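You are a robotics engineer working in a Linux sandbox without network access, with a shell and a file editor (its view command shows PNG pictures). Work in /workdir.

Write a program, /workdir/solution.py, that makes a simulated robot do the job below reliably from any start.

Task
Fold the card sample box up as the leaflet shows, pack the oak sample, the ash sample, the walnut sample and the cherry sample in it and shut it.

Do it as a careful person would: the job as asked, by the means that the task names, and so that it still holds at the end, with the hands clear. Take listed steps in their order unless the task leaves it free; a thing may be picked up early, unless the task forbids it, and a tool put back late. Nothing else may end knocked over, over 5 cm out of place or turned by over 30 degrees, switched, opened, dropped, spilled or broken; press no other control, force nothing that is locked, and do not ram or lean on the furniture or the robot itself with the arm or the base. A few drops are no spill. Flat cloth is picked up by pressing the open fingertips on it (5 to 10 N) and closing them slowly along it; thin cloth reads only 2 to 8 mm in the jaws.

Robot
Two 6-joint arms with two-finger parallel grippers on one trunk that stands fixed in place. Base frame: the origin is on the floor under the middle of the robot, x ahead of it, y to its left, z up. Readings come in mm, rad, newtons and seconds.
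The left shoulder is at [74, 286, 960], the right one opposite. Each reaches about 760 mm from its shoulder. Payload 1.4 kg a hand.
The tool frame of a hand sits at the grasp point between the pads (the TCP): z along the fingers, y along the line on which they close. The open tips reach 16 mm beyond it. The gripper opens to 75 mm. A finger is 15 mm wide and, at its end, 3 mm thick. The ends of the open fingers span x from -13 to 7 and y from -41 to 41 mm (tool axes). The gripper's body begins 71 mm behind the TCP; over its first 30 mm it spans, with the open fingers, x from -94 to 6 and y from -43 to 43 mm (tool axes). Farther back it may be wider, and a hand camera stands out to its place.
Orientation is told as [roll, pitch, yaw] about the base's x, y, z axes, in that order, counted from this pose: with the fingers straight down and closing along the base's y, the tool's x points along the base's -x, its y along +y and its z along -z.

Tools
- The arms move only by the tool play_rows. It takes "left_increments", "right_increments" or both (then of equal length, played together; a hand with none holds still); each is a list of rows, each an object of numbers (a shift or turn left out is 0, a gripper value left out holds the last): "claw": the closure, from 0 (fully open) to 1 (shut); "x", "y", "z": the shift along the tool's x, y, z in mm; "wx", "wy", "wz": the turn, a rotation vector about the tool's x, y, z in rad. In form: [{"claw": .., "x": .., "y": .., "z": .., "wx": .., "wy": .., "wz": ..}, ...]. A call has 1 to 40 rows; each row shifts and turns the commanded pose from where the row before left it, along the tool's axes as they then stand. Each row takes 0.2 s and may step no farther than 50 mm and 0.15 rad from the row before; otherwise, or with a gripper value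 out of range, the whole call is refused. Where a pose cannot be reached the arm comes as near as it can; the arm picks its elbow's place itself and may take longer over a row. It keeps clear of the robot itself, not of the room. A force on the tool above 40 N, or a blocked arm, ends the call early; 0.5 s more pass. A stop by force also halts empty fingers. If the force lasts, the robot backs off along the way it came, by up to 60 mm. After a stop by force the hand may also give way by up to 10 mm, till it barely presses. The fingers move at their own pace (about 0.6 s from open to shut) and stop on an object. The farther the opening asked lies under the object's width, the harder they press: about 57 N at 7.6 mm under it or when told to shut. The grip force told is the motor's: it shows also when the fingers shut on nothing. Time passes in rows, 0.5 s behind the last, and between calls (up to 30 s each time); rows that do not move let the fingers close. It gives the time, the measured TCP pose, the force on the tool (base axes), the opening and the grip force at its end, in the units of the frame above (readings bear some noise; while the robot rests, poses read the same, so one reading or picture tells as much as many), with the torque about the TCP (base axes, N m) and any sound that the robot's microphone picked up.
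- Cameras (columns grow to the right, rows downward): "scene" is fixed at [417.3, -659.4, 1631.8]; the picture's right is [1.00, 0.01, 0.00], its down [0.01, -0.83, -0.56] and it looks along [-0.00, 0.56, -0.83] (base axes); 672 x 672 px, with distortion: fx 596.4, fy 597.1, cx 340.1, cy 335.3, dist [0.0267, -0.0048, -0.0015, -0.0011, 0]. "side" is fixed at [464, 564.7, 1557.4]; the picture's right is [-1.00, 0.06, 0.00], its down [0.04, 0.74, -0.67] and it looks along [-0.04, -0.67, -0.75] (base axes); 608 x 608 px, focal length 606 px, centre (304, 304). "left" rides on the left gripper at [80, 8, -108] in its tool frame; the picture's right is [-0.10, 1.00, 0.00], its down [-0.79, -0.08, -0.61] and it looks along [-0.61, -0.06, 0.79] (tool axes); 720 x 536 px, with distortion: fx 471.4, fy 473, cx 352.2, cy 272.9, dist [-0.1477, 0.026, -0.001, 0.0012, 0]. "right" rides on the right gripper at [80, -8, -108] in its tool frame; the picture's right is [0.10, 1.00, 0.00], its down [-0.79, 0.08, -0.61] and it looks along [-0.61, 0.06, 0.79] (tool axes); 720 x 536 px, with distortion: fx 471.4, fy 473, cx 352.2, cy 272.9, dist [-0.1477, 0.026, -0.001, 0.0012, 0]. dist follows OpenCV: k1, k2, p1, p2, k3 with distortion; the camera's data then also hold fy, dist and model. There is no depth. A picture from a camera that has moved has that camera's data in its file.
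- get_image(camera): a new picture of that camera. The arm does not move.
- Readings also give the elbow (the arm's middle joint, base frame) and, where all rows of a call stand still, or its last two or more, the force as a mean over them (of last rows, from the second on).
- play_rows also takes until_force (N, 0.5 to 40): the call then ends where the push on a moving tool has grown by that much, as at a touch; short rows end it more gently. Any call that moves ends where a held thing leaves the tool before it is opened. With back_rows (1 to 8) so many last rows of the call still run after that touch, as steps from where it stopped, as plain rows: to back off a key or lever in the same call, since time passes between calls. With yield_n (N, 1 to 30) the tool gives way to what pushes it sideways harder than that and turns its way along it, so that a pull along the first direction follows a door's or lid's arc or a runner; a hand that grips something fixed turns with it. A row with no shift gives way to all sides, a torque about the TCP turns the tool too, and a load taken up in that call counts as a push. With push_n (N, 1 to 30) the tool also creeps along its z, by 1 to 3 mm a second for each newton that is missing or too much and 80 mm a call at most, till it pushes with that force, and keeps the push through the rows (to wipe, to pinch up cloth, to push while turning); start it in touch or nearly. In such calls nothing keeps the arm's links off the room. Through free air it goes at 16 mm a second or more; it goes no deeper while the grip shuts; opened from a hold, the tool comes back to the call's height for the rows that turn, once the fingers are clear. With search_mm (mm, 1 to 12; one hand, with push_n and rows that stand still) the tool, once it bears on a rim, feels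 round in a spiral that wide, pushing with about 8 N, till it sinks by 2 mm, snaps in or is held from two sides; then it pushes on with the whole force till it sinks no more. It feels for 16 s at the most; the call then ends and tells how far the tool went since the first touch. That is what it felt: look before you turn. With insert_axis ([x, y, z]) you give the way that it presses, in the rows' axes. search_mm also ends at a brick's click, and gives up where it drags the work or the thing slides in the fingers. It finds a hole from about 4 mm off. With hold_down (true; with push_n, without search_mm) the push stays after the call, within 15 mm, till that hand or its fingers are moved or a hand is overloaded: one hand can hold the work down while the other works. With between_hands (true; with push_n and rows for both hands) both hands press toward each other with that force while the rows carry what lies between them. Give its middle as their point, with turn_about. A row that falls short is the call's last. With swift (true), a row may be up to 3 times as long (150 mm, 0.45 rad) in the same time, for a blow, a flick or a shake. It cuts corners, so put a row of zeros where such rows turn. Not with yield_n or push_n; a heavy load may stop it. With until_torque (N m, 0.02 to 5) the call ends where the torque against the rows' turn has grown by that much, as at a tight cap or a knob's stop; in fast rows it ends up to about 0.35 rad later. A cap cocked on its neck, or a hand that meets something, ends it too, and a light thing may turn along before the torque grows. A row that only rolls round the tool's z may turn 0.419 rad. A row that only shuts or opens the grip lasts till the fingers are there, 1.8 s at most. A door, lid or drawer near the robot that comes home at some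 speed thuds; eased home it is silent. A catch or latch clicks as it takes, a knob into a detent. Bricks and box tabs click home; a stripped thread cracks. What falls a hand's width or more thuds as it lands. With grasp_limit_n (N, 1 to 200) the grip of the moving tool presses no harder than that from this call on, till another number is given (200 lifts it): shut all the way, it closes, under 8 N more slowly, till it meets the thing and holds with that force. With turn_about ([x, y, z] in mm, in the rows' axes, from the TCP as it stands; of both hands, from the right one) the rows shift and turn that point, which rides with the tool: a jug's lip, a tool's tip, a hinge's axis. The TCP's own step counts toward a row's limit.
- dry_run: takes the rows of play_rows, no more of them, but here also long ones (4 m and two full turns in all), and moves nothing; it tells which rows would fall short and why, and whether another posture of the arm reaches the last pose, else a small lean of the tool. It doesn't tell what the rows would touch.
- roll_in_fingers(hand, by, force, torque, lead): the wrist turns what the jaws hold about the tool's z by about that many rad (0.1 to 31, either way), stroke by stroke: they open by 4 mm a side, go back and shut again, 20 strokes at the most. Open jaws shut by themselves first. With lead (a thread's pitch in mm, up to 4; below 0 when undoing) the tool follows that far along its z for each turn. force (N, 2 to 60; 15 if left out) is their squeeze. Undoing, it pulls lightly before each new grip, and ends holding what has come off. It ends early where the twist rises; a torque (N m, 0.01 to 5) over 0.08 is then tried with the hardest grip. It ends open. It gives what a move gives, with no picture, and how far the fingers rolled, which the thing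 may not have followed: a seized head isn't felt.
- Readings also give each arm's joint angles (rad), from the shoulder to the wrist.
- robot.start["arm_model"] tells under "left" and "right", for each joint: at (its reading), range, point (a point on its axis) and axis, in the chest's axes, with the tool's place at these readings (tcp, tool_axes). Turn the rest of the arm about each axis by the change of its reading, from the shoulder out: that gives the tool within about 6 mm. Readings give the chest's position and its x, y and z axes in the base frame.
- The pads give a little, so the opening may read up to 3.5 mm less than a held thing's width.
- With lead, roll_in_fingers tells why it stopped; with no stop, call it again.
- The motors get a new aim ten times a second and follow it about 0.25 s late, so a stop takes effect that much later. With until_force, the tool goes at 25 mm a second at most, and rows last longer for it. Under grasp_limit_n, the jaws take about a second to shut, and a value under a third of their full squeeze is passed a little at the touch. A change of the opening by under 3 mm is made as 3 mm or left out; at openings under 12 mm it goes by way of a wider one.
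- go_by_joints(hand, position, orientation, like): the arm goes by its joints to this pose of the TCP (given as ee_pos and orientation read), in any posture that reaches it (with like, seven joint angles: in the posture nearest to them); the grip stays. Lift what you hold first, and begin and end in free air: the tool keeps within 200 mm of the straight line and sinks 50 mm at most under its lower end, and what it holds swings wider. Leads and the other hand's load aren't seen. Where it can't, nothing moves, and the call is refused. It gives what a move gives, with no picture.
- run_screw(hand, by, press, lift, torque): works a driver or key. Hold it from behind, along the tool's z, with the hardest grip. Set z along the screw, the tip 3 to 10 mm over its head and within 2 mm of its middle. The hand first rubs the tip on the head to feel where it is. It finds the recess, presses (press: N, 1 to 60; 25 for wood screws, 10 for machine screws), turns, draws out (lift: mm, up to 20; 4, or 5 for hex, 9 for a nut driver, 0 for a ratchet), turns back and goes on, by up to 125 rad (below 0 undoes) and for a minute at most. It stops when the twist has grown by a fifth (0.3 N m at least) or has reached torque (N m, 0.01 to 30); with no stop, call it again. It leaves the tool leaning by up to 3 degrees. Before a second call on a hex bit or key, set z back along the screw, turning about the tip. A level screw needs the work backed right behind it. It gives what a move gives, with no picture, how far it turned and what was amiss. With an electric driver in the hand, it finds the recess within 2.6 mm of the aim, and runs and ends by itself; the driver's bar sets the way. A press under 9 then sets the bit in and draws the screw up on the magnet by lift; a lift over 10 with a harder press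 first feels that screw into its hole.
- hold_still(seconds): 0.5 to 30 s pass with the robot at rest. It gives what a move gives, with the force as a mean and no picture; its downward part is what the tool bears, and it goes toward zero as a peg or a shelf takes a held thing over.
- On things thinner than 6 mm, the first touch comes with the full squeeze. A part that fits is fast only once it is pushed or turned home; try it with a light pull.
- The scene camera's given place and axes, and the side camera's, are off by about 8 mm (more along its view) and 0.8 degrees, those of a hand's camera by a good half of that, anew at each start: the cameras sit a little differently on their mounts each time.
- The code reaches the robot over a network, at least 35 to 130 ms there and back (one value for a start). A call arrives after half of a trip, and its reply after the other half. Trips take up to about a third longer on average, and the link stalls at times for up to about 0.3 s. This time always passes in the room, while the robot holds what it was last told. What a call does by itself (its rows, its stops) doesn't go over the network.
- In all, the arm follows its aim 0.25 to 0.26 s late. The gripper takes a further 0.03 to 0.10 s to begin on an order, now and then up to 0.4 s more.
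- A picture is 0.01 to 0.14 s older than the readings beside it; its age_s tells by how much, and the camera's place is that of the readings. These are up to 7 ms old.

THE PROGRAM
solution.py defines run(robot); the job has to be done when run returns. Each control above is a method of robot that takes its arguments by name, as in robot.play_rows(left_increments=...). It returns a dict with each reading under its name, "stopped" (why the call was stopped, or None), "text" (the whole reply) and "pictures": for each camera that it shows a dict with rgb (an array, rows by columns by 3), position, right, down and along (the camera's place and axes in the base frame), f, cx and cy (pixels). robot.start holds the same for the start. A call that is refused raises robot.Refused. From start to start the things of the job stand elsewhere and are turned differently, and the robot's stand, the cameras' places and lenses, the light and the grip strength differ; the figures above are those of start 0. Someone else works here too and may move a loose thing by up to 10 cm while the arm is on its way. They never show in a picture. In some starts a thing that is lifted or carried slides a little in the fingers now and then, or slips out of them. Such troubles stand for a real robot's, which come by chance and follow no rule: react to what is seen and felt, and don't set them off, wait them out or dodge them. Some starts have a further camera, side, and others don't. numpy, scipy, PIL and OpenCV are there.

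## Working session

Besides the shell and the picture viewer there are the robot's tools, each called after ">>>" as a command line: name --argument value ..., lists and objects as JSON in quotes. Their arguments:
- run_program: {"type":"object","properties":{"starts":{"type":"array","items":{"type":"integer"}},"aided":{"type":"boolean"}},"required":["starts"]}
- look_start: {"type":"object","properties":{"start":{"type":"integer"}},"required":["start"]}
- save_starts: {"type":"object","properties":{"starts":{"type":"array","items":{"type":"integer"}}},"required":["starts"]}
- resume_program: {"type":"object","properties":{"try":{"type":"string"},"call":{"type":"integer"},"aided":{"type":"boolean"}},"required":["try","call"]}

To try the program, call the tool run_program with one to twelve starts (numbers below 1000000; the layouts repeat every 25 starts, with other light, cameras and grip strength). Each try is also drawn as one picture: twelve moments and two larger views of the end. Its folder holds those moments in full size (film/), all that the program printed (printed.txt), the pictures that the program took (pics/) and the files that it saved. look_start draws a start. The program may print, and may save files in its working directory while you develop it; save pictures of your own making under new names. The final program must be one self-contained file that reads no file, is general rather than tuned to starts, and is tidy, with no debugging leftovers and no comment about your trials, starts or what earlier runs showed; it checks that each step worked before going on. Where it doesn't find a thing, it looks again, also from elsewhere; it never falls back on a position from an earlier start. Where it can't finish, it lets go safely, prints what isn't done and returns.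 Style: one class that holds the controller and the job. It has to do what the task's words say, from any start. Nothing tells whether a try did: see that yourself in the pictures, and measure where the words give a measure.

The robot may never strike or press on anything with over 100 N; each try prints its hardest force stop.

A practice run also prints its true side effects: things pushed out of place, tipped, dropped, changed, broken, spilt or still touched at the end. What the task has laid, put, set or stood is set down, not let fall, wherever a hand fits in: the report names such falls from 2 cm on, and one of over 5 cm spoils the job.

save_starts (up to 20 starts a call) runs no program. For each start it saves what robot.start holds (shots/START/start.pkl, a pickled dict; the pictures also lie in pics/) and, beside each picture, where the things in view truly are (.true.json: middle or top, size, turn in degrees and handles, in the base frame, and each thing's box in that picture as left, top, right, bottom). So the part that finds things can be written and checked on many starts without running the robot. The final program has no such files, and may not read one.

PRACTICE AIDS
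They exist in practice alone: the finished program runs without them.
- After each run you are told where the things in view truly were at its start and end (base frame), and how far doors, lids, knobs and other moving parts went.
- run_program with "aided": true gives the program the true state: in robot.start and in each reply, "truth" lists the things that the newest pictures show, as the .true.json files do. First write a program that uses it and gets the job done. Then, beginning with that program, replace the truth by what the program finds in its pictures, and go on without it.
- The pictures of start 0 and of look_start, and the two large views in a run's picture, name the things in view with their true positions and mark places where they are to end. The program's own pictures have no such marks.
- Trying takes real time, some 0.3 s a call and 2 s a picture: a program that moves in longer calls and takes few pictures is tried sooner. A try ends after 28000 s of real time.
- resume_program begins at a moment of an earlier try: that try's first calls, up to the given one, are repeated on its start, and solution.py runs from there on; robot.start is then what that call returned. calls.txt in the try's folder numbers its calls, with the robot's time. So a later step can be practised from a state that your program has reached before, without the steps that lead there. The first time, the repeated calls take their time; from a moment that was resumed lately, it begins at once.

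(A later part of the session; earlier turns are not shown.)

```bash
cd /workdir && cat src/9_job.py; cat wrap.py
```

```text
    # ------------------------------------------------------------------ the job

    def step(self, doing, done, act, check, tries=4):
        """Act and check, until the pictures show that it is done."""
        for attempt in range(tries):
            if done():
                return
            try:
                self.doing = doing
                act(attempt)
            except self.troubles as trouble:
                print(f'Stopped while {self.doing}: {trouble}')
                self.back_off()
            self.doing = doing
            check()
        if not done():
            raise RuntimeError(f'{tries} tries did not do it')

    def bend(self, doing, hinges, goal, act, tries=4, flap=None):
        """A step of folding, with the box at its working place: these hinges must stay bent this far in all."""
        def fold(attempt):
            self.bring_home(flap=flap)
            act(attempt)

        self.step(doing, lambda: sum(self.angles[name] for name in hinges) >= goal, fold,
                  lambda: self.look(hinges), tries)

    def crease(self, name, goal=8):
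        hand = self.front if FLAPS[name].hinge[1] < 0 else self.rear
        self.bend(f'creasing the {name}', [name], goal, lambda _: self.pinch(hand, name), 6, name)

    def fold_tray(self):
        self.crease('far side')
        for sign, side in SIDES.items():
            self.bend(f'folding the {side} side up', [side + ' side'], 78,
                      lambda attempt: self.fold_side(sign, 159 + 3 * attempt))
        for end, goal in (('back', 78), ('front', 80)):
            for sign, side in SIDES.items():
                self.bend(f'folding the {side} {end} ear in', [f'{side} {end} ear'], goal,
                          lambda attempt: self.fold_ear(sign, end, 161 + 4 * attempt))
        self.crease('inner wall', 20)
        self.right_sides()
        self.step('raising the front wall', lambda: self.angles['front wall'] > 40 and self.rolled() > 92,
                  self.stand_front_wall, lambda: self.look(ROLL), tries=6)
        self.step('rolling the inner wall in', lambda: self.locked, self.close_front, self.check_front, tries=5)

    def stand_front_wall(self, _):
        self.bring_home()
        wall = self.angles['front wall']
        (self.push_front if 14 < wall < 44 and self.rolled() - wall > 45 else self.raise_front)()

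    def close_front(self, _):
        self.bring_home()
        self.right_sides()
        self.lock_front()

    def check_front(self):
        """The front is locked if both tabs have clicked and the wall stays up with the inner wall rolled in."""
        self.look(ROLL)
        if self.clicks > 1 and self.angles['front wall'] >= 68 and self.rolled() > 190:
            self.locked = LOCKED
            self.angles.update(LOCKED)

    def stand_back_wall(self, attempt):
        if self.lid_turn() < 18:
            self.crease('flap', 20)
            self.bring_home()
        creased = self.angles['back wall'] > max(10, self.angles['lid']) or (attempt % 2 and self.lid_turn() > 8)
        (self.raise_back if creased else self.break_back)(attempt)

    def right_sides(self):
        for sign, side in SIDES.items():
            self.bend(f'setting the {side} side upright', [side + ' side'], 79,
                      lambda attempt: self.right_side(sign, 96 + 3 * attempt))

    def fold_back_wall(self):
        self.step('raising the back wall', lambda: self.angles['back wall'] > 24, self.stand_back_wall,
                  lambda: self.look(BACK), tries=7)

    def fold_lid(self):
        """Fold the back wall, then the lid's wings and flap against the table, and stand the lid up again."""
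        self.crease('far wing', 9)
        self.fold_back_wall()
        self.step('laying the lid down', lambda: self.lid_turn() < 18, self.lay_lid, lambda: self.look(BACK))
        for sign, side in SIDES.items():
            self.bend(f'folding the {side} wing', [side + ' wing'], 89,
                      lambda attempt: self.fold_wing(sign, min(167 + 2 * attempt, 173)), 6)
        self.bend('folding the flap', ['flap'], 48, lambda attempt: self.fold_flap(110 + 8 * attempt))
        self.fold_back_wall()

    def clear_table(self):
        self.find_samples(WOODS)
        for wood in WOODS:
            self.make_room(wood)

    def work(self):
        self.survey()
        self.clear_table()
        self.bring_home((10, 15, 4))
        self.sight_blank(9, 0)
        self.clear_table()
        self.crease('near side')
        self.crease('near wing', 9)
        self.home = self.bench
        self.fold_tray()
        self.fold_lid()
        hands = {wood: self.hand_for(wood) for wood in WOODS}
        for hand in (self.front, self.rear):
            for wood, u in zip((wood for wood in WOODS if hands[wood] == hand), (38, -38)):
                self.pack(hand, wood, u)
        self.step('shutting the box', lambda: self.lid_turn() > 176, self.shut, lambda: self.look(BACK))

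    def finish(self):
        """Do the job; where it cannot be done, let go and say so."""
        try:
            self.work()
        except self.troubles as trouble:
            print(f'Not finished: gave up while {self.doing} ({trouble}); this and the later steps are not done.')
            try:
                self.back_off()
            except self.troubles as further:
                print(f'The hands could not be lifted clear: {further}')
        else:
            print('The box is folded, packed and shut.')


def run(robot):
    BoxPacker(robot).finish()
"""dev wrapper round final.BoxPacker: truth logging/override, trace, checkpoints"""
import os,re,pickle,shutil,time,traceback,copy
os.environ['OMP_NUM_THREADS']=os.environ['OPENBLAS_NUM_THREADS']='1'
import numpy as np,cv2
cv2.setNumThreads(1)
import final
from final import *
np.set_printoptions(precision=1,suppress=True,linewidth=200)
SHORT={n:''.join(w[0] for w in n.split()) for n in HINGES}; SHORT.update({'far side':'fs','flap':'flap','lid':'lid','far wing':'Fw','near wing':'Nw'})
I=lambda v:str(np.round(v).astype(int).tolist()).replace(' ','')
def tname(n,mirror):
    far,near=('right','left')[::mirror]
    return {'flap':'lid flap'}.get(n,n.replace('wing','lid wing').replace('far',far).replace('near',near))
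class Proxy:
    def __init__(s,robot): s.r=robot; s.start=robot.start; s.Refused=robot.Refused; s.T={}; s.seen=set(); s.calls=0; s.dev=None; s.note(robot.start)
    def note(s,r):
        for l in r.get('text','').split('\n'):
            if re.search('sound|click|hear|thud|micro',l): print('   SOUND',s.calls,l[:150],[k for k in r if 'hear' in k])
        if r.get('stopped') or any('reach' in k for k in r): print('   STOP',s.calls,r.get('stopped'),[(k,r[k]) for k in r if 'reach' in k],r.get('text','')[:200].replace('\n','/'))
        if 'truth' not in r: return
        s.seen=set()
        for t in r['truth']:
            n=t['name'].replace('card sample box','').strip(); o=s.T.get(n); s.T[n]=t; s.seen.add(n)
            if o and (n=='' or 'sample' in n) and s.dev and size(np.subtract(o['centre'],t['centre']))>20 and s.dev.act not in('slide','transfer'): print('   JUMP',n or 'box',I(o['centre']),I(t['centre']),'call',s.calls,s.dev.act)
    def __getattr__(s,name):
        def call(**kw):
            r=getattr(s.r,name)(**kw); s.calls+=1; s.note(r)
            if s.dev and 'left_ee_pos' in r: s.dev.reading=r; s.dev.trace()
            if name=='get_image': r['pictures'][kw['camera']]['call']=s.calls
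            return r
        return call
class Dev(BoxPacker):
    vision=False; fake=False; stop=None; act=''
    def __init__(s,robot,ck=None):
        p=Proxy(robot); s.G=np.eye(4); s.count=0; s.skip=0; s.depth=0; s.looks=0; s.t0=time.time()
        if ck:
            o=pickle.load(open(ck,'rb')); p.T,p.calls=o.pop('T'),o.pop('calls'); p.start=dict(robot.start,pictures=o.pop('cams')); s.__dict__.update(o); s.skip=s.count+(4 if int(ck.split('runs/')[1][:3])<=68 else 0); s.count=0; s.t0=time.time()
            s.robot=p; s.troubles=(RuntimeError,robot.Refused); print('resumed at call',p.calls)
            if 'left_ee_pos' in robot.start and not s.fake: assert np.allclose(robot.start['left_ee_pos'],s.reading['left_ee_pos'],atol=3),'wrong checkpoint'
        else: super().__init__(p)
        p.dev=s
        if not s.fake: shutil.copy('/workdir/final.py','final_used.py')
    def true_place(s):
        T=s.robot.T; b=T['']; a=np.radians(b['yaw']); c=complex(*b['centre'][:2]); seen=s.robot.seen
        pv={'left side':(-91.6,0),'right side':(91.6,0),'front wall':(0,-76.6),'back wall':(0,76.6)}; flat=lambda n:n in seen and abs(T[n]['now'])<3
        if flat('back wall'): pv['lid']=(0,124.5)
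        if flat('back wall') and flat('lid'): pv['lid flap']=(0,267.6)
        if flat('front wall'): pv['wall top']=(0,-124.5)
        A=np.array([complex(*p) for n,p in pv.items() if n in seen]+[0]); Z=np.array([complex(*T[n]['pivot'][:2]) for n in pv if n in seen]+[c])
        if len(A)>=4: a=np.angle(((Z-Z.mean())*np.conj(A-A.mean())).sum()); c=Z.mean()-A.mean()*np.exp(1j*a)
        return s.mine(np.array([c.real,c.imag,np.degrees(a)+90]))
    def mine(s,p): return np.r_[carry(s.G,[p[0],p[1],0])[:2],wrap(p[2]+np.degrees(np.arctan2(s.G[1,0],s.G[0,0])))]
    def true_angles(s): return {n:float(s.robot.T.get(tname(n,s.mirror),{}).get('now',0)) for n in HINGES}
    def true_sample(s,w): t=s.robot.T[w+' sample']; return s.mine([*t['centre'][:2],t['yaw']-90])
    def ang(s,A,seen=False): return ' '.join('%s=%.0f'%(SHORT[n],a) for n,a in A.items() if abs(a)>1.5 and (not seen or tname(n,s.mirror) in s.robot.seen))
    def trace(s):
        if s.fake or '' not in s.robot.T or not all(hasattr(a,'way') for a in s.arms.values()): return
        B=s.box_frame(); o=[]
        for h in(s.front,s.rear):
            a=s.arms[h]; w=a.way; T=s.true_pose(h); q=s.read_joints(h); J=s.jacobian(h,q,w.at)[1][:3]/1000
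            F=np.linalg.lstsq(J.T/(STIFFNESS*FRICTION)[:,None],(a.sent_joints-q)/FRICTION,rcond=None)[0]; R=B[:3,:3].T
            o.append('p%s e%s F%s w%s g%.0f/%.0f'%(I(carry(invert(B),carry(w.pose,w.at))),I(R@(carry(T,w.at)-carry(w.pose,w.at))),I(R@F),I(R@(w.force+a.extra)),s.read_gap(h),s.reading[h+'_grasp_force']))
        p=s.true_place()
        with open('trace.txt','a') as f: print(s.robot.calls,s.act,'|',' | '.join(o),'| box',I(np.r_[carry(invert(B),[*p[:2],0])[:2],wrap(p[2]-s.place[2])]),s.robot.T[''].get('tilt') or '',s.ang(s.true_angles(),True),file=f)
    def survey(s):
        if s.skip: return
        super().survey()
        print('edge %d home %s'%(s.table_edge,I(s.home)))
        s.count=0; s.save('survey')
    def find_samples(s,woods):
        if s.count+1<=s.skip and not s.depth: return
        super().find_samples(woods)
        if '' in s.robot.T: print('samples err',[I(np.r_[(p-s.true_sample(w))[:2],wrap((p-s.true_sample(w))[2])]) for w,p in s.samples.items() if w in woods and w+' sample' in s.robot.T])
    def sight_blank(s,*a):
        if a[0]==6: return super().sight_blank(*a)
        s.count+=1
        if s.count<=s.skip: return
        s.act='sight'; super().sight_blank(*a); s.save('sighted')
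    def calibrate_fixed_cameras(s):
        n=s.robot.calls; super().calibrate_fixed_cameras(); print('edge trusted',s.trusted,s.robot.calls-n)
    def calibrate(s):
        super().calibrate(); o=''
        if '' in s.robot.T: s.G=np.eye(4); p=s.true_place(); s.G=s.box_frame()@invert(s.box_frame(p)); o='place err %s'%(s.place-p)
        for h in HANDS:
            E=np.array([difference(x.view.pose,s.camera_pose(x.view)) for x in s.sightings if x.view.camera==h]); o+=' | %s n%d res %s cam %s'%(h[0],len(E),np.median(abs(E[:,:3]),0),s.arms[h].error[12:15])
        print('calib',o)
        pickle.dump([(s.light(x.view),x.doubt,x.seen,x.round,x.place) for x in s.sightings],open('sightings.pkl','wb'))
    @staticmethod
    def light(v): return SimpleNamespace(**{k:x for k,x in vars(v).items() if k not in('colour','card','brown','lens')},lens={k:x for k,x in v.lens.items() if k!='rgb'})
    def track(s,views,hinges):
        if '' not in s.robot.T:
            s.looks+=1; pr=(s.place.copy(),dict(s.angles)); r=super().track(views,hinges); A=s.angles
            pickle.dump(dict(views=[s.light(v) for v in views],colour=s.table_colour,prior=pr,true=(s.place,dict(A)),hinges=hinges,mirror=s.mirror,doing=s.doing,act=s.act,home=s.home,packed=set(s.packed)),open('look_%02d.pkl'%s.looks,'wb'))
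            print('%d %s> %s %s | %.2f'%(s.robot.calls,s.act,I(np.r_[(s.place-s.home)[:2],wrap(s.place[2]-s.home[2])]),' '.join('%s=%.0f'%(SHORT[n],a) for n,a in A.items() if abs(a-pr[1][n])>3),r)); return r
        place,A=s.true_place(),s.true_angles(); s.looks+=1
        pickle.dump(dict(views=[s.light(v) for v in views],colour=s.table_colour,prior=(s.place.copy(),dict(s.angles)),true=(place,A),hinges=hinges,mirror=s.mirror,doing=s.doing,act=s.act,home=s.home,packed=set(s.packed)),open('look_%02d.pkl'%s.looks,'wb'))
        ch={n:a for n,a in A.items() if abs(a-s.told.get(n,0))>2.5} if hasattr(s,'told') else A; s.told=A
        o='%d %s> %s %s'%(s.robot.calls,s.act,I(np.r_[(place-s.home)[:2],wrap(place[2]-s.home[2])]),' '.join('%s=%.0f'%(SHORT[n],a) for n,a in ch.items() if abs(a)>1.5 or hasattr(s,'first')))
        s.first=1
        if s.vision:
            r=super().track(views,hinges); e=np.r_[(s.place-place)[:2],wrap(s.place[2]-place[2])]
            o+=' |%s%s %s'%(' SHARE %.2f'%r if r<.84 else '',' ERR %s'%e if size(e[:2])>2.5 or abs(e[2])>.9 else '',' '.join('%s%+.0f'%(SHORT[n],s.angles[n]-a) for n,a in A.items() if abs(s.angles[n]-a)>5))
        else: s.place,s.angles,r=place,A,1
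        print(o); return r
    def still_there(s,h,w,*a):
        sp=s.spot; got=[]; s.spot=lambda *b:(got.append(sp(*b)),got[-1])[1]; e=s.samples[w].copy()
        try: r=super().still_there(h,w,*a)
        finally: del s.spot
        if not s.fake and got[0][1] is not None and w+' sample' in s.robot.T: d=got[0][1]-s.true_sample(w); print('  S',s.robot.calls,w,'%.2f'%got[0][0],'err',I(np.r_[d[:2],wrap(d[2])]),'moved',I((got[0][1]-e)[:2]),r)
        return r
    def label_area(s,view,u,v):
        r=super().label_area(view,u,v)
        if not s.fake and '' in s.robot.T:
            B=invert(s.box_frame()); P=[carry(B,[*s.true_sample(w)[:2],TABLE])[:2] for w in WOODS if w+' sample' in s.robot.T]
            print('  L',s.robot.calls,' '.join('%s%s%.2f'%('*' if b==v else '','full' if any(size(p-(u,b))<22 for p in P) else 'empty',super(Dev,s).label_area(view,u,b)) for b,_ in SLOTS),'| other u',' '.join('%s%.2f'%('full' if any(size(p-(-u,b))<22 for p in P) else 'empty',super(Dev,s).label_area(view,-u,b)) for b,_ in SLOTS))
        return r
    def step(s,doing,*a,**k):
        if s.depth: return super().step(doing,*a,**k)
        s.count+=1
        if s.count<=s.skip: return
        if s.stop and s.stop in doing: raise KeyboardInterrupt
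        s.depth=1; n=s.robot.calls
        try: super().step(doing,*a,**k)
        finally: s.depth=0
        if s.robot.calls>n: s.save(doing)
    def save(s,doing):
        if s.fake: return
        o={k:v for k,v in s.__dict__.items() if k not in('robot','troubles')}; o['reading']={k:v for k,v in s.reading.items() if k!='pictures'}
        o['sightings']=[SimpleNamespace(**dict(vars(x),view=s.light(x.view))) for x in s.sightings]
        if doing=='survey': o['count']=1e-9
        pickle.dump(dict(o,T=s.robot.T,calls=s.robot.calls,cams=dict.fromkeys(s.robot.start['pictures'])),open('ck_%04d.pkl'%s.robot.calls,'wb'))
        with open('steps.txt','a') as f: print(s.robot.calls,doing,'%.0fs'%(time.time()-s.t0),file=f)
    def back_off(s):
        print('   back_off at call',s.robot.calls,s.act); super().back_off()
def _tag(name):
    def f(s,*a,**k):
        s.act=name; return getattr(super(Dev,s),name)(*a,**k)
    setattr(Dev,name,f)
for n in 'slide pinch fold_side fold_ear right_side raise_front push_front lock_front fold_wing fold_flap break_back raise_back lay_lid shut transfer hover peer'.split(): _tag(n)
def go(robot,cks=None,cls=None,**kw):
    st=int(re.search(r'start(\d+)',os.getcwd()).group(1)) if 'start' in os.getcwd() else -1; ck=(cks or {}).get(st)
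    for k,v in kw.items(): setattr(Dev,k,v)
    import sys; out=sys.stdout; sys.stdout=open('log.txt','w',buffering=1)
    Dev.st=st; s=(cls or Dev)(robot,ck and '/workdir/runs/%03d_start%d/ck_%04d.pkl'%(ck[0],st,ck[1]))
    try: s.finish()
    except KeyboardInterrupt: print('stop')
    except Exception: print(traceback.format_exc()[-1200:])
    print('calls',s.robot.calls,'real %.0f s cpu %.0f s'%(time.time()-s.t0,time.process_time())); sys.stdout=out; print(s.doing)
```

```bash
cd /workdir && grep -n go_by runs/083_start600/calls.txt; awk '$1>=380' runs/083_start600/calls.txt | awk '{printf "%s:%s%s ",$1,$2,substr($4,1,1)}'; echo; ls runs/083_start600/pics | wc -l; ls runs/083_start600/pics | tail -30 | tr '\n' ' '; grep -l "out of reach" runs/*/printed.txt runs/*/log.txt | tail -20; cat src/3b_track.py
```

```text
1:1 0.8 s go_by_joints
2:2 1.6 s go_by_joints
368:368 642.6 s go_by_joints
369:369 643.3 s go_by_joints
571:571 949.3 s go_by_joints
572:572 950.1 s go_by_joints
589:589 983.1 s go_by_joints
590:590 983.9 s go_by_joints
607:607 1017.0 s go_by_joints
608:608 1017.8 s go_by_joints
619:619 1035.7 s go_by_joints
620:620 1036.5 s go_by_joints
380:667.0p 381:675.6p 382:677.1p 383:683.8p 384:685.2p 385:686.2p 386:687.0p 387:687.7p 388:689.1p 389:690.3p 390:691.1p 391:691.9p 392:692.6p 393:693.4p 394:694.2p 395:695.0p 396:695.8p 397:696.5p 398:697.3p 399:698.1p 400:698.9p 401:699.7p 402:700.5p 403:701.3p 404:702.0p 405:703.0p 406:704.2p 407:705.2p 408:706.2p 409:707.0p 410:707.9p 411:710.0p 412:716.6p 413:717.4p 414:719.8p 415:723.2p 416:724.6p 417:724.6g 418:724.7g 419:724.8g 420:724.9g 421:732.9p 422:734.1p 423:742.6p 424:744.6p 425:747.8p 426:749.2p 427:750.2p 428:751.0p 429:752.4p 430:753.5p 431:754.5p 432:755.3p 433:756.1p 434:756.9p 435:757.7p 436:758.4p 437:759.2p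 438:760.2p 439:761.0p 440:761.8p 441:762.6p 442:763.4p 443:764.1p 444:764.9p 445:765.7p 446:766.7p 447:767.5p 448:768.5p 449:769.2p 450:770.0p 451:770.8p 452:773.4p 453:776.6p 454:777.4p 455:779.8p 456:784.4p 457:785.6p 458:785.6g 459:785.7g 460:785.8g 461:785.9g 462:792.2p 463:794.3p 464:797.8p 465:803.0p 466:805.0p 467:805.8p 468:806.7p 469:807.5p 470:808.3p 471:809.3p 472:810.1p 473:810.9p 474:811.6p 475:812.4p 476:813.3p 477:814.1p 478:815.1p 479:816.0p 480:817.0p 481:818.0p 482:819.0p 483:819.8p 484:820.6p 485:821.5p 486:822.2p 487:823.0p 488:823.8p 489:826.0p 490:831.0p 491:832.6p 492:834.8p 493:837.6p 494:838.8p 495:838.8g 496:838.9g 497:839.0g 498:839.1g 499:844.0p 500:845.2p 501:848.6p 502:854.0p 503:855.8p 504:856.6p 505:857.6p 506:858.4p 507:859.1p 508:860.2p 509:861.2p 510:862.2p 511:863.2p 512:863.9p 513:864.7p 514:865.5p 515:866.3p 516:867.3p 517:868.3p 518:869.3p 519:870.2p 520:871.2p 521:872.2p 522:873.4p 523:874.4p 524:875.1p 525:876.1p 526:877.7p 527:878.7p 528:879.5p 529:880.3p 530:882.5p 531:887.5p 532:888.7p 533:890.9p 534:893.7p 535:894.8p 536:894.9g 537:895.0g 538:895.1g 539:895.2g 540:901.5p 541:904.5p 542:905.7p 543:907.5p 544:908.5p 545:910.0p 546:910.8p 547:911.6p 548:912.6p 549:913.4p 550:914.1p 551:915.0p 552:915.8p 553:916.6p 554:917.5p 555:918.3p 556:920.9p 557:923.9p 558:925.1p 559:928.9p 560:930.5p 561:930.5g 562:930.6g 563:930.7g 564:930.8g 565:935.8p 566:937.1p 567:940.7p 568:945.9p 569:947.7p 570:948.5p 571:949.3g 572:950.1g 573:952.1p 574:954.1p 575:959.3p 576:960.5p 577:963.3p 578:964.5p 579:964.5g 580:964.6g 581:964.7g 582:964.8g 583:969.8p 584:970.9p 585:974.5p 586:979.7p 587:981.5p 588:982.3p 589:983.1g 590:983.9g 591:985.9p 592:987.9p 593:993.1p 594:994.3p 595:997.1p 596:998.3p 597:998.4g 598:998.5g 599:998.6g 600:998.7g 601:1003.7p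 602:1004.9p 603:1008.4p 604:1013.7p 605:1015.4p 606:1016.2p 607:1017.0g 608:1017.8g 609:1019.8p 610:1021.8p 611:1027.1p 612:1028.4p 613:1031.2p 614:1032.4p 615:1032.5g 616:1032.6g 617:1032.7g 618:1032.8g 619:1035.7g 620:1036.5g 
304
604_right.json 604_right.png 605_scene.json 605_scene.png 606_side.json 606_side.png 621_left.json 621_left.png 622_right.json 622_right.png 623_scene.json 623_scene.png 624_side.json 624_side.png 639_left.json 639_left.png 640_right.json 640_right.png 641_scene.json 641_scene.png 642_side.json 642_side.png 657_left.json 657_left.png 658_right.json 658_right.png 659_scene.json 659_scene.png 660_side.json 660_side.png runs/014_start12/printed.txt
runs/024_start12/printed.txt
runs/030_start12/printed.txt
runs/031_start12/printed.txt
runs/033_start12/printed.txt
runs/034_start12/printed.txt
runs/035_start12/printed.txt
runs/044_start12/printed.txt
runs/083_start600/printed.txt
runs/060_start19/log.txt
runs/061_start19/log.txt
runs/061_start23/log.txt
runs/066_start10/log.txt
runs/081_start503/log.txt
runs/081_start505/log.txt

    def probe(self, view):
        """Rays through a view's pixels around the box, and how much each of them shows card, and lit card."""
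        lens, middle = view.lens, carry(self.box_frame(), (0, 70, 40)) - view.pose[:3, 3]
        step = max(2, round(4 * lens['f'] / size(middle)))
        rows, columns = (cells.ravel() for cells in np.mgrid[:view.card.shape[0]:step, :view.card.shape[1]:step])
        matrix = np.array([[lens['f'], 0, lens['cx']], [0, lens.get('fy', lens['f']), lens['cy']], [0, 0, 1]])
        flat = cv2.undistortPoints(np.float32(np.c_[columns, rows]), matrix, np.array(lens.get('dist', np.zeros(5))))
        rays = unit(np.c_[flat[:, 0], np.ones(len(flat))]) @ view.pose[:3, :3].T
        light, card = view.colour[rows, columns, 2], view.card[rows, columns]
        card = card - 0.5 * (1 - view.brown[rows, columns]) * (light > -0.5)
        near = (size(np.cross(rays, middle)) < 260) & (abs(card) > 0.2)
        if view.camera not in self.card_light and (card > 0.5).any():
            self.card_light[view.camera] = np.median(light[card > 0.5])
        lit = np.clip((light - self.card_light.get(view.camera, 0) + 0.27) / 0.15, -1, 1) * (card > 0.5)
        return SimpleNamespace(view=view, eye=view.pose[:3, 3], rays=rays[near], card=card[near], lit=lit[near])

    def scan(self, probes, ranges, inertia=0):
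        """Try these angles of these hinges; keep those that put card, light, shade and edges where they are seen."""
        names, panels = riding_on(ranges), self.posed(self.place, self.angles)
        others = {name: pose for name, pose in panels.items() if name not in names}
        grounds = [self.first_hits(others, probe.eye, probe.rays) for probe in probes]

        def likeness(guess):
            panels = self.posed(self.place, {**self.angles, **guess})
            score = -inertia * sum(abs(angle - self.angles[name]) for name, angle in guess.items())
            for probe, ground in zip(probes, grounds):
                hits = self.first_hits({name: panels[name] for name in names}, probe.eye, probe.rays)
                depth, facing = np.where(hits[0] < ground[0], hits, ground)
                score += (probe.card + 0.3 * probe.lit * np.clip((facing - 0.55) / 0.3, -1, 1))[depth < np.inf].sum()
                rim = self.contours(probe.view, panels, names)
                offset, strength = self.find_edges(probe.view, rim, 4)
                shown = probe.view.brown[tuple(np.int32(rim.pixels[:, ::-1] - 3 * rim.normals[:, ::-1]).T)]
                score += 1.5 * (strength * np.exp(-(offset / 4) ** 2) - 0.35 * shown).sum()
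            return score

        guesses = [dict(zip(ranges, angles)) for angles in product(*ranges.values())]
        if 'front wall' in ranges and 'inner wall' in ranges:
            guesses = [{**guess, 'wall top': guess['inner wall'] ** 2 / 90} for guess in guesses]
        self.angles.update(max(guesses, key=likeness))

    def track(self, views, hinges):
        """Fit the model to new views, after work on these hinges; tell the share of its outline that they bear out."""
        def camera_spread(view):
            return [1.5] * 3 + [0.003] * 3 if view.camera in HANDS else [0.5] * 3 + [0.001] * 3

        swung = [name for name in riding_on(hinges) if name not in self.locked]
        loose = [name for name in HINGES if name not in self.locked and (name in swung or abs(self.angles[name]) > 2)]
        self.fit(views, (24, 16, 10, 6, 4, 3), (15, 15, 4), camera_spread, (), set(PANELS) - set(swung))
        probes, chief = [self.probe(view) for view in views], [name for name in hinges if name != 'wall top']
        sides = [name for name in loose if 'side' in name]
        for name in sides:
            self.scan(probes, {name: self.angles[name] + np.arange(-24, 25, 3)}, 0.5)
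        if chief:
            self.scan(probes, {name: range(0, 96, 5) if chief[1:] else range(0, 126, 3) for name in chief})
        for name in swung + sides + chief:
            step = 1 if name in ('back wall', 'lid') else 3
            angles = np.minimum(self.angles[name] + step * np.arange(-12, 13), 93 if name in ROLL else 130)
            self.scan(probes, {name: angles}, 0.2 if name in hinges else 0.5)
        self.fit(views, (8, 5, 3, 2), (3, 3, 1), camera_spread, loose)
        return self.agreement(views)

    def agreement(self, views):
        """The share of the model's outline that lies on an edge, leaving out what the robot may hide."""
        panels, agreeing = self.posed(self.place, self.angles), []
        for view in views:
            rim = self.contours(view, panels, PANELS)
            offset, strength = self.find_edges(view, rim, 2)
            on_card = view.card[tuple(np.int32(rim.pixels[:, ::-1] - 3 * rim.normals[:, ::-1]).T)] > 0.4
            agreeing.extend(((strength > 0.3) & (abs(offset) < 1.5))[rim.outer & on_card])
        return sum(agreeing) / max(len(agreeing), 150)
```

```bash
cd /workdir && cat mo.py; ls runs/083_start600/pics/*.png | sed 's/.*\///' | tail -48 | tr '\n' ' '
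```

```text
import sys,cv2,numpy as np,glob
# python3 mo.py RUN:START/cam/a-b ... : montage of a run's pictures (index into the camera's list)
ims=[]
for a in sys.argv[1:]:
    rs,cam,rng=a.split('/'); r,s=rs.split(':')
    fs=sorted(glob.glob('runs/%03d_start%s/pics/*_%s.png'%(int(r),s,cam)),key=lambda f:int(f.split('/')[-1].split('_')[0]))
    i,j=rng.split(':'); 
    for f in fs[int(i):(int(j) if j else None)]:
        im=cv2.imread(f)
        if cam=='scene': im=im[170:470,130:530]
        im=cv2.resize(im,(480,360)); cv2.putText(im,s+' '+f.split('/')[-1][:-4],(5,20),0,.6,(0,0,255),2); ims.append(im)
n=3 if len(ims)<=9 else 4
while len(ims)%n: ims.append(ims[0]*0)
cv2.imwrite('v/a.png',np.vstack([np.hstack(ims[i:i+n]) for i in range(0,len(ims),n)]))
336_left.png 337_right.png 338_scene.png 339_side.png 359_left.png 360_right.png 361_scene.png 362_side.png 386_left.png 387_right.png 388_scene.png 389_side.png 413_left.png 414_right.png 415_scene.png 416_side.png 456_left.png 457_right.png 458_scene.png 459_side.png 498_left.png 499_right.png 500_scene.png 501_side.png 536_left.png 537_right.png 538_scene.png 539_side.png 578_left.png 579_right.png 580_scene.png 581_side.png 603_left.png 604_right.png 605_scene.png 606_side.png 621_left.png 622_right.png 623_scene.png 624_side.png 639_left.png 640_right.png 641_scene.png 642_side.png 657_left.png 658_right.png 659_scene.png 660_side.png # NOTES (dev)
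```

```bash
cd /workdir && cat src/6_survey.py; for f in runs/081_start503 runs/081_start505 runs/066_start10; do grep -B3 -A3 "out of reach" $f/log.txt | cut -c1-220; done
```

```text
    # ------------------------------------------------------------------ getting about

    def way(self, point, along=-UP, side=-U, gap=None, force=ZERO, pad=None, free=(), place=None):
        """A way point from box coordinates.  With `pad`, the point is the end of the pad on that side."""
        box, at = self.box_frame(place), TIP
        axes = box[:3, :3]
        pose = tool_pose(carry(box, point), axes @ along, axes @ side, ZERO)
        if pad is not None:
            at = TIP + (np.clip(-100 * pose[2, 0], -5, 6.5), np.sign(pose[:3, 1] @ axes @ pad) * gap / 2, 0)
        return Way(pose @ frame(origin=-at), gap, axes @ force, at, [axes @ direction for direction in free])

    def stance(self, u, v, z, lean_u, lean_v, side, **more):
        return self.way((u, v, z), (lean_u, lean_v, -1), heading(side), **more)

    def shifted(self, way, along_v, height):
        return raised(way._replace(pose=frame(origin=along_v * heading(self.place[2])) @ way.pose), height)

    def corners(self, place=None):
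        panels = self.posed(self.place if place is None else place, self.angles)
        return np.concatenate([carry(pose, SLABS[name].corners) for name, pose in panels.items()])

    def retire(self, hand):
        """Take a hand to its own end of the box, from where its camera sees the whole of it."""
        goal = self.stance(*WATCH[hand == self.rear], gap=75, place=self.home)
        if abs(self.arms[hand].way.pose - goal.pose).max() > 0.01:
            self.travel(hand, goal._replace(gap=None))
            self.move({hand: goal})

    @staticmethod
    def lookout(hand, x, y, side):
        sign = 1 if hand == 'left' else -1
        return Way(tool_pose(np.array([x, sign * y, TABLE + 250]), -UP, heading(sign * side)), 75)

    def look_out(self, lookout):
        """Take both hands to a lookout, and a picture with each of the fixed cameras."""
        for hand in HANDS:
            self.travel(hand, self.lookout(hand, *lookout))
        return [self.photo(camera) for camera in self.fixed_cameras]

    def look(self, hinges=()):
        """Fit the model to new pictures from both ends, seeking the box more widely if need be; give the views."""
        place, angles = self.place, dict(self.angles)
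        for attempt in range(3):
            if attempt == 2:
                self.find_blank()
            for hand in HANDS:
                self.retire(hand)
            views = [self.photo(camera) for camera in (*HANDS, *self.trusted)]
            if attempt == 1:
                self.place, _ = self.locate(views, place[:2], (120, 120), place[2] + np.arange(-48, 49, 4))
            if self.track(views, hinges) > 0.73 - 0.04 * attempt:
                return views
            self.angles = dict(angles)
        raise RuntimeError('the box does not look as it should')

    # ------------------------------------------------------------------ the survey

    def find_blank(self):
        for lookout in LOOKOUTS:
            found = [self.locate([view], np.array([450, 0]), (200, 360), range(0, 360, 6)) + (view,)
                     for view in self.look_out(lookout)]
            self.place, score, view = max(found, key=lambda match: match[1])
            if score > 0.6:
                self.fit([view], (8, 5, 3, 2), (10, 10, 5), lambda _: [1e-3] * 3 + [1e-6] * 3)
                return
        raise RuntimeError('the blank is nowhere to be seen')

    def sight_blank(self, count, lift):
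        """Calibrate all cameras and both arms on the flat blank, and start again if it is moved meanwhile."""
        for _ in range(3):
            self.find_blank()
            before, sightings = self.place, []
            for hand, stances in zip((self.front, self.rear), SIGHTS):
                for stance in stances[:count]:
                    self.travel(hand, raised(self.stance(*stance, gap=75, place=self.home), lift))
                    view = self.photo(hand)
                    doubt = self.register(view)
                    if doubt is not None:
                        sightings.append(SimpleNamespace(view=view, doubt=doubt, round=len(self.sightings),
                                                         place=before, seen=invert(self.box_frame()) @ view.pose))
                self.travel(hand, self.lookout(hand, *LOOKOUTS[0]))
            self.find_blank()
            if size(self.place[:2] - before[:2]) < 8 and abs(wrap(self.place[2] - before[2])) < 2:
                self.sightings += sightings
                if all(sum(seen.view.camera == hand for seen in self.sightings) >= 4 for hand in HANDS):
                    self.calibrate()
                    self.calibrate_fixed_cameras()
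                    return
            count += 3
        raise RuntimeError('the hand cameras do not see the blank well enough')

    def calibrate_fixed_cameras(self):
        """Correct each fixed camera by the blank, from a lookout where the arms leave enough of it in sight."""
        self.trusted = []
        for lookout in LOOKOUTS:
            for view in self.look_out(lookout):
                if view.camera not in self.trusted and self.register(view) is not None and self.agreement([view]) > 0.8:
                    self.fixed_cameras[view.camera] = invert(view.told) @ view.pose
                    self.trusted.append(view.camera)
            if len(self.trusted) == len(self.fixed_cameras):
                return

    def find_table_edge(self):
        """The x of the table's near edge, from the pictures that were taken over the table."""
        grid, votes = self.grid((260, 0), (110, 450), 2), 0
        for view in (sighting.view for sighting in self.sightings if sighting.view.pose[0, 3] > 300):
            table = self.top_down(view, view.card < -0.3, grid)
            floor = self.top_down(view, view.colour[..., 1] < -0.3, grid)
            votes = votes + (table[3:] * floor[:-3]).sum(1)
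        return grid[np.argmax(gaussian_filter1d(votes, 1)), 0, 0] + 3

    def survey(self):
        """Find the blank and choose its first working place, with its near edges well on or well off the table."""
        for hand in HANDS:
            self.resync(hand)
        self.find_blank()
        self.mirror = 1 if sin(self.place[2]) > 0 else -1
        self.rear, self.front = HANDS[::self.mirror]
        self.home = self.bench = np.array([390.0, -115 * self.mirror, 93 * self.mirror])
        self.sight_blank(6, 70)
        edge = self.table_edge = self.find_table_edge()
        self.home = np.r_[max(390, edge + 159) if edge < 264 else np.clip(390, edge + 116, edge + 122), self.bench[1:]]

    def find_samples(self, woods):
        """Search the whole table for these samples, from one lookout after the other."""
        tiles = [(x, y) for x in (370, 620) for y in range(-560, 600, 224)]
        for wood in woods:
            self.samples.pop(wood, None)
        for lookout in LOOKOUTS:
            views = self.look_out(lookout) + [self.photo(hand) for hand in HANDS]
            for wood in (wood for wood in woods if wood not in self.samples):
                score, place = max((self.spot(view, wood, tile) for view in views for tile in tiles),
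                                   key=lambda match: match[0])
                if score > 0.77:
                    self.samples[wood] = place
            if all(wood in self.samples for wood in woods):
                return
        raise RuntimeError('a sample is nowhere to be seen')
1190 transfer> [9,6,2]  | lid+5
  S 1193 cherry 0.92 err [-1,1,1] moved [-1,-2] True
  S 1195 cherry 0.90 err [-1,-1,0] moved [0,-2] True
   STOP 1204 None [('left hand out of reach, approached as far as the arm can', "row 21 (row 21: the arm can't take that pose from this posture; short by 10.0 mm and 0.0 rad)")] clock: 2047.9/left_ee_pos: [475.5, -20.3, 
Stopped while packing the cherry sample: left hand out of reach, approached as far as the arm can
   back_off at call 1204 transfer
1222 transfer> [9,6,2]  | 
samples err ['[1,3,1]']
320 pinch> [4,0,-1] fs=19 | 
363 fold_side> [4,-1,-1] fs=82 ffe=-4 fbe=-4 | 
404 fold_side> [5,-2,0] ns=84 nfe=-18 nbe=-18 | 
   STOP 409 None [('left hand out of reach, approached as far as the arm can', "row 3 (row 3: the arm can't take that pose from this posture; short by 8.0 mm and 0.017 rad)")] clock: 737.1/left_ee_pos: [525.6, -6.6, 830.
Stopped while folding the far back ear in: left hand out of reach, approached as far as the arm can
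   back_off at call 409 fold_ear
421 fold_ear> [5,-1,0]  | 
457 fold_ear> [5,-1,0] fs=70 fbe=84 | 
779 pinch> [4,-2,-1]  | nbe-5
795 pinch> [6,-3,-1]  | nbe-5
811 pinch> [8,-3,-1]  | nbe-5
   STOP 814 None [('left hand out of reach, approached as far as the arm can', "row 1 (row 1: the arm can't take that pose from this posture; short by 6.0 mm and 0.0 rad)")] clock: 1570.3/left_ee_pos: [538.5, 92.5, 776.1
Stopped while creasing the far wing: left hand out of reach, approached as far as the arm can
   back_off at call 814 pinch
824 pinch> [8,-3,-1]  | nbe-6
839 pinch> [8,-3,-1]  | nbe-6
```

```bash
cd /workdir && python3 mo.py 83:600/right/-9:-3 83:600/scene/-9:-3
```

```text
(no output)
```

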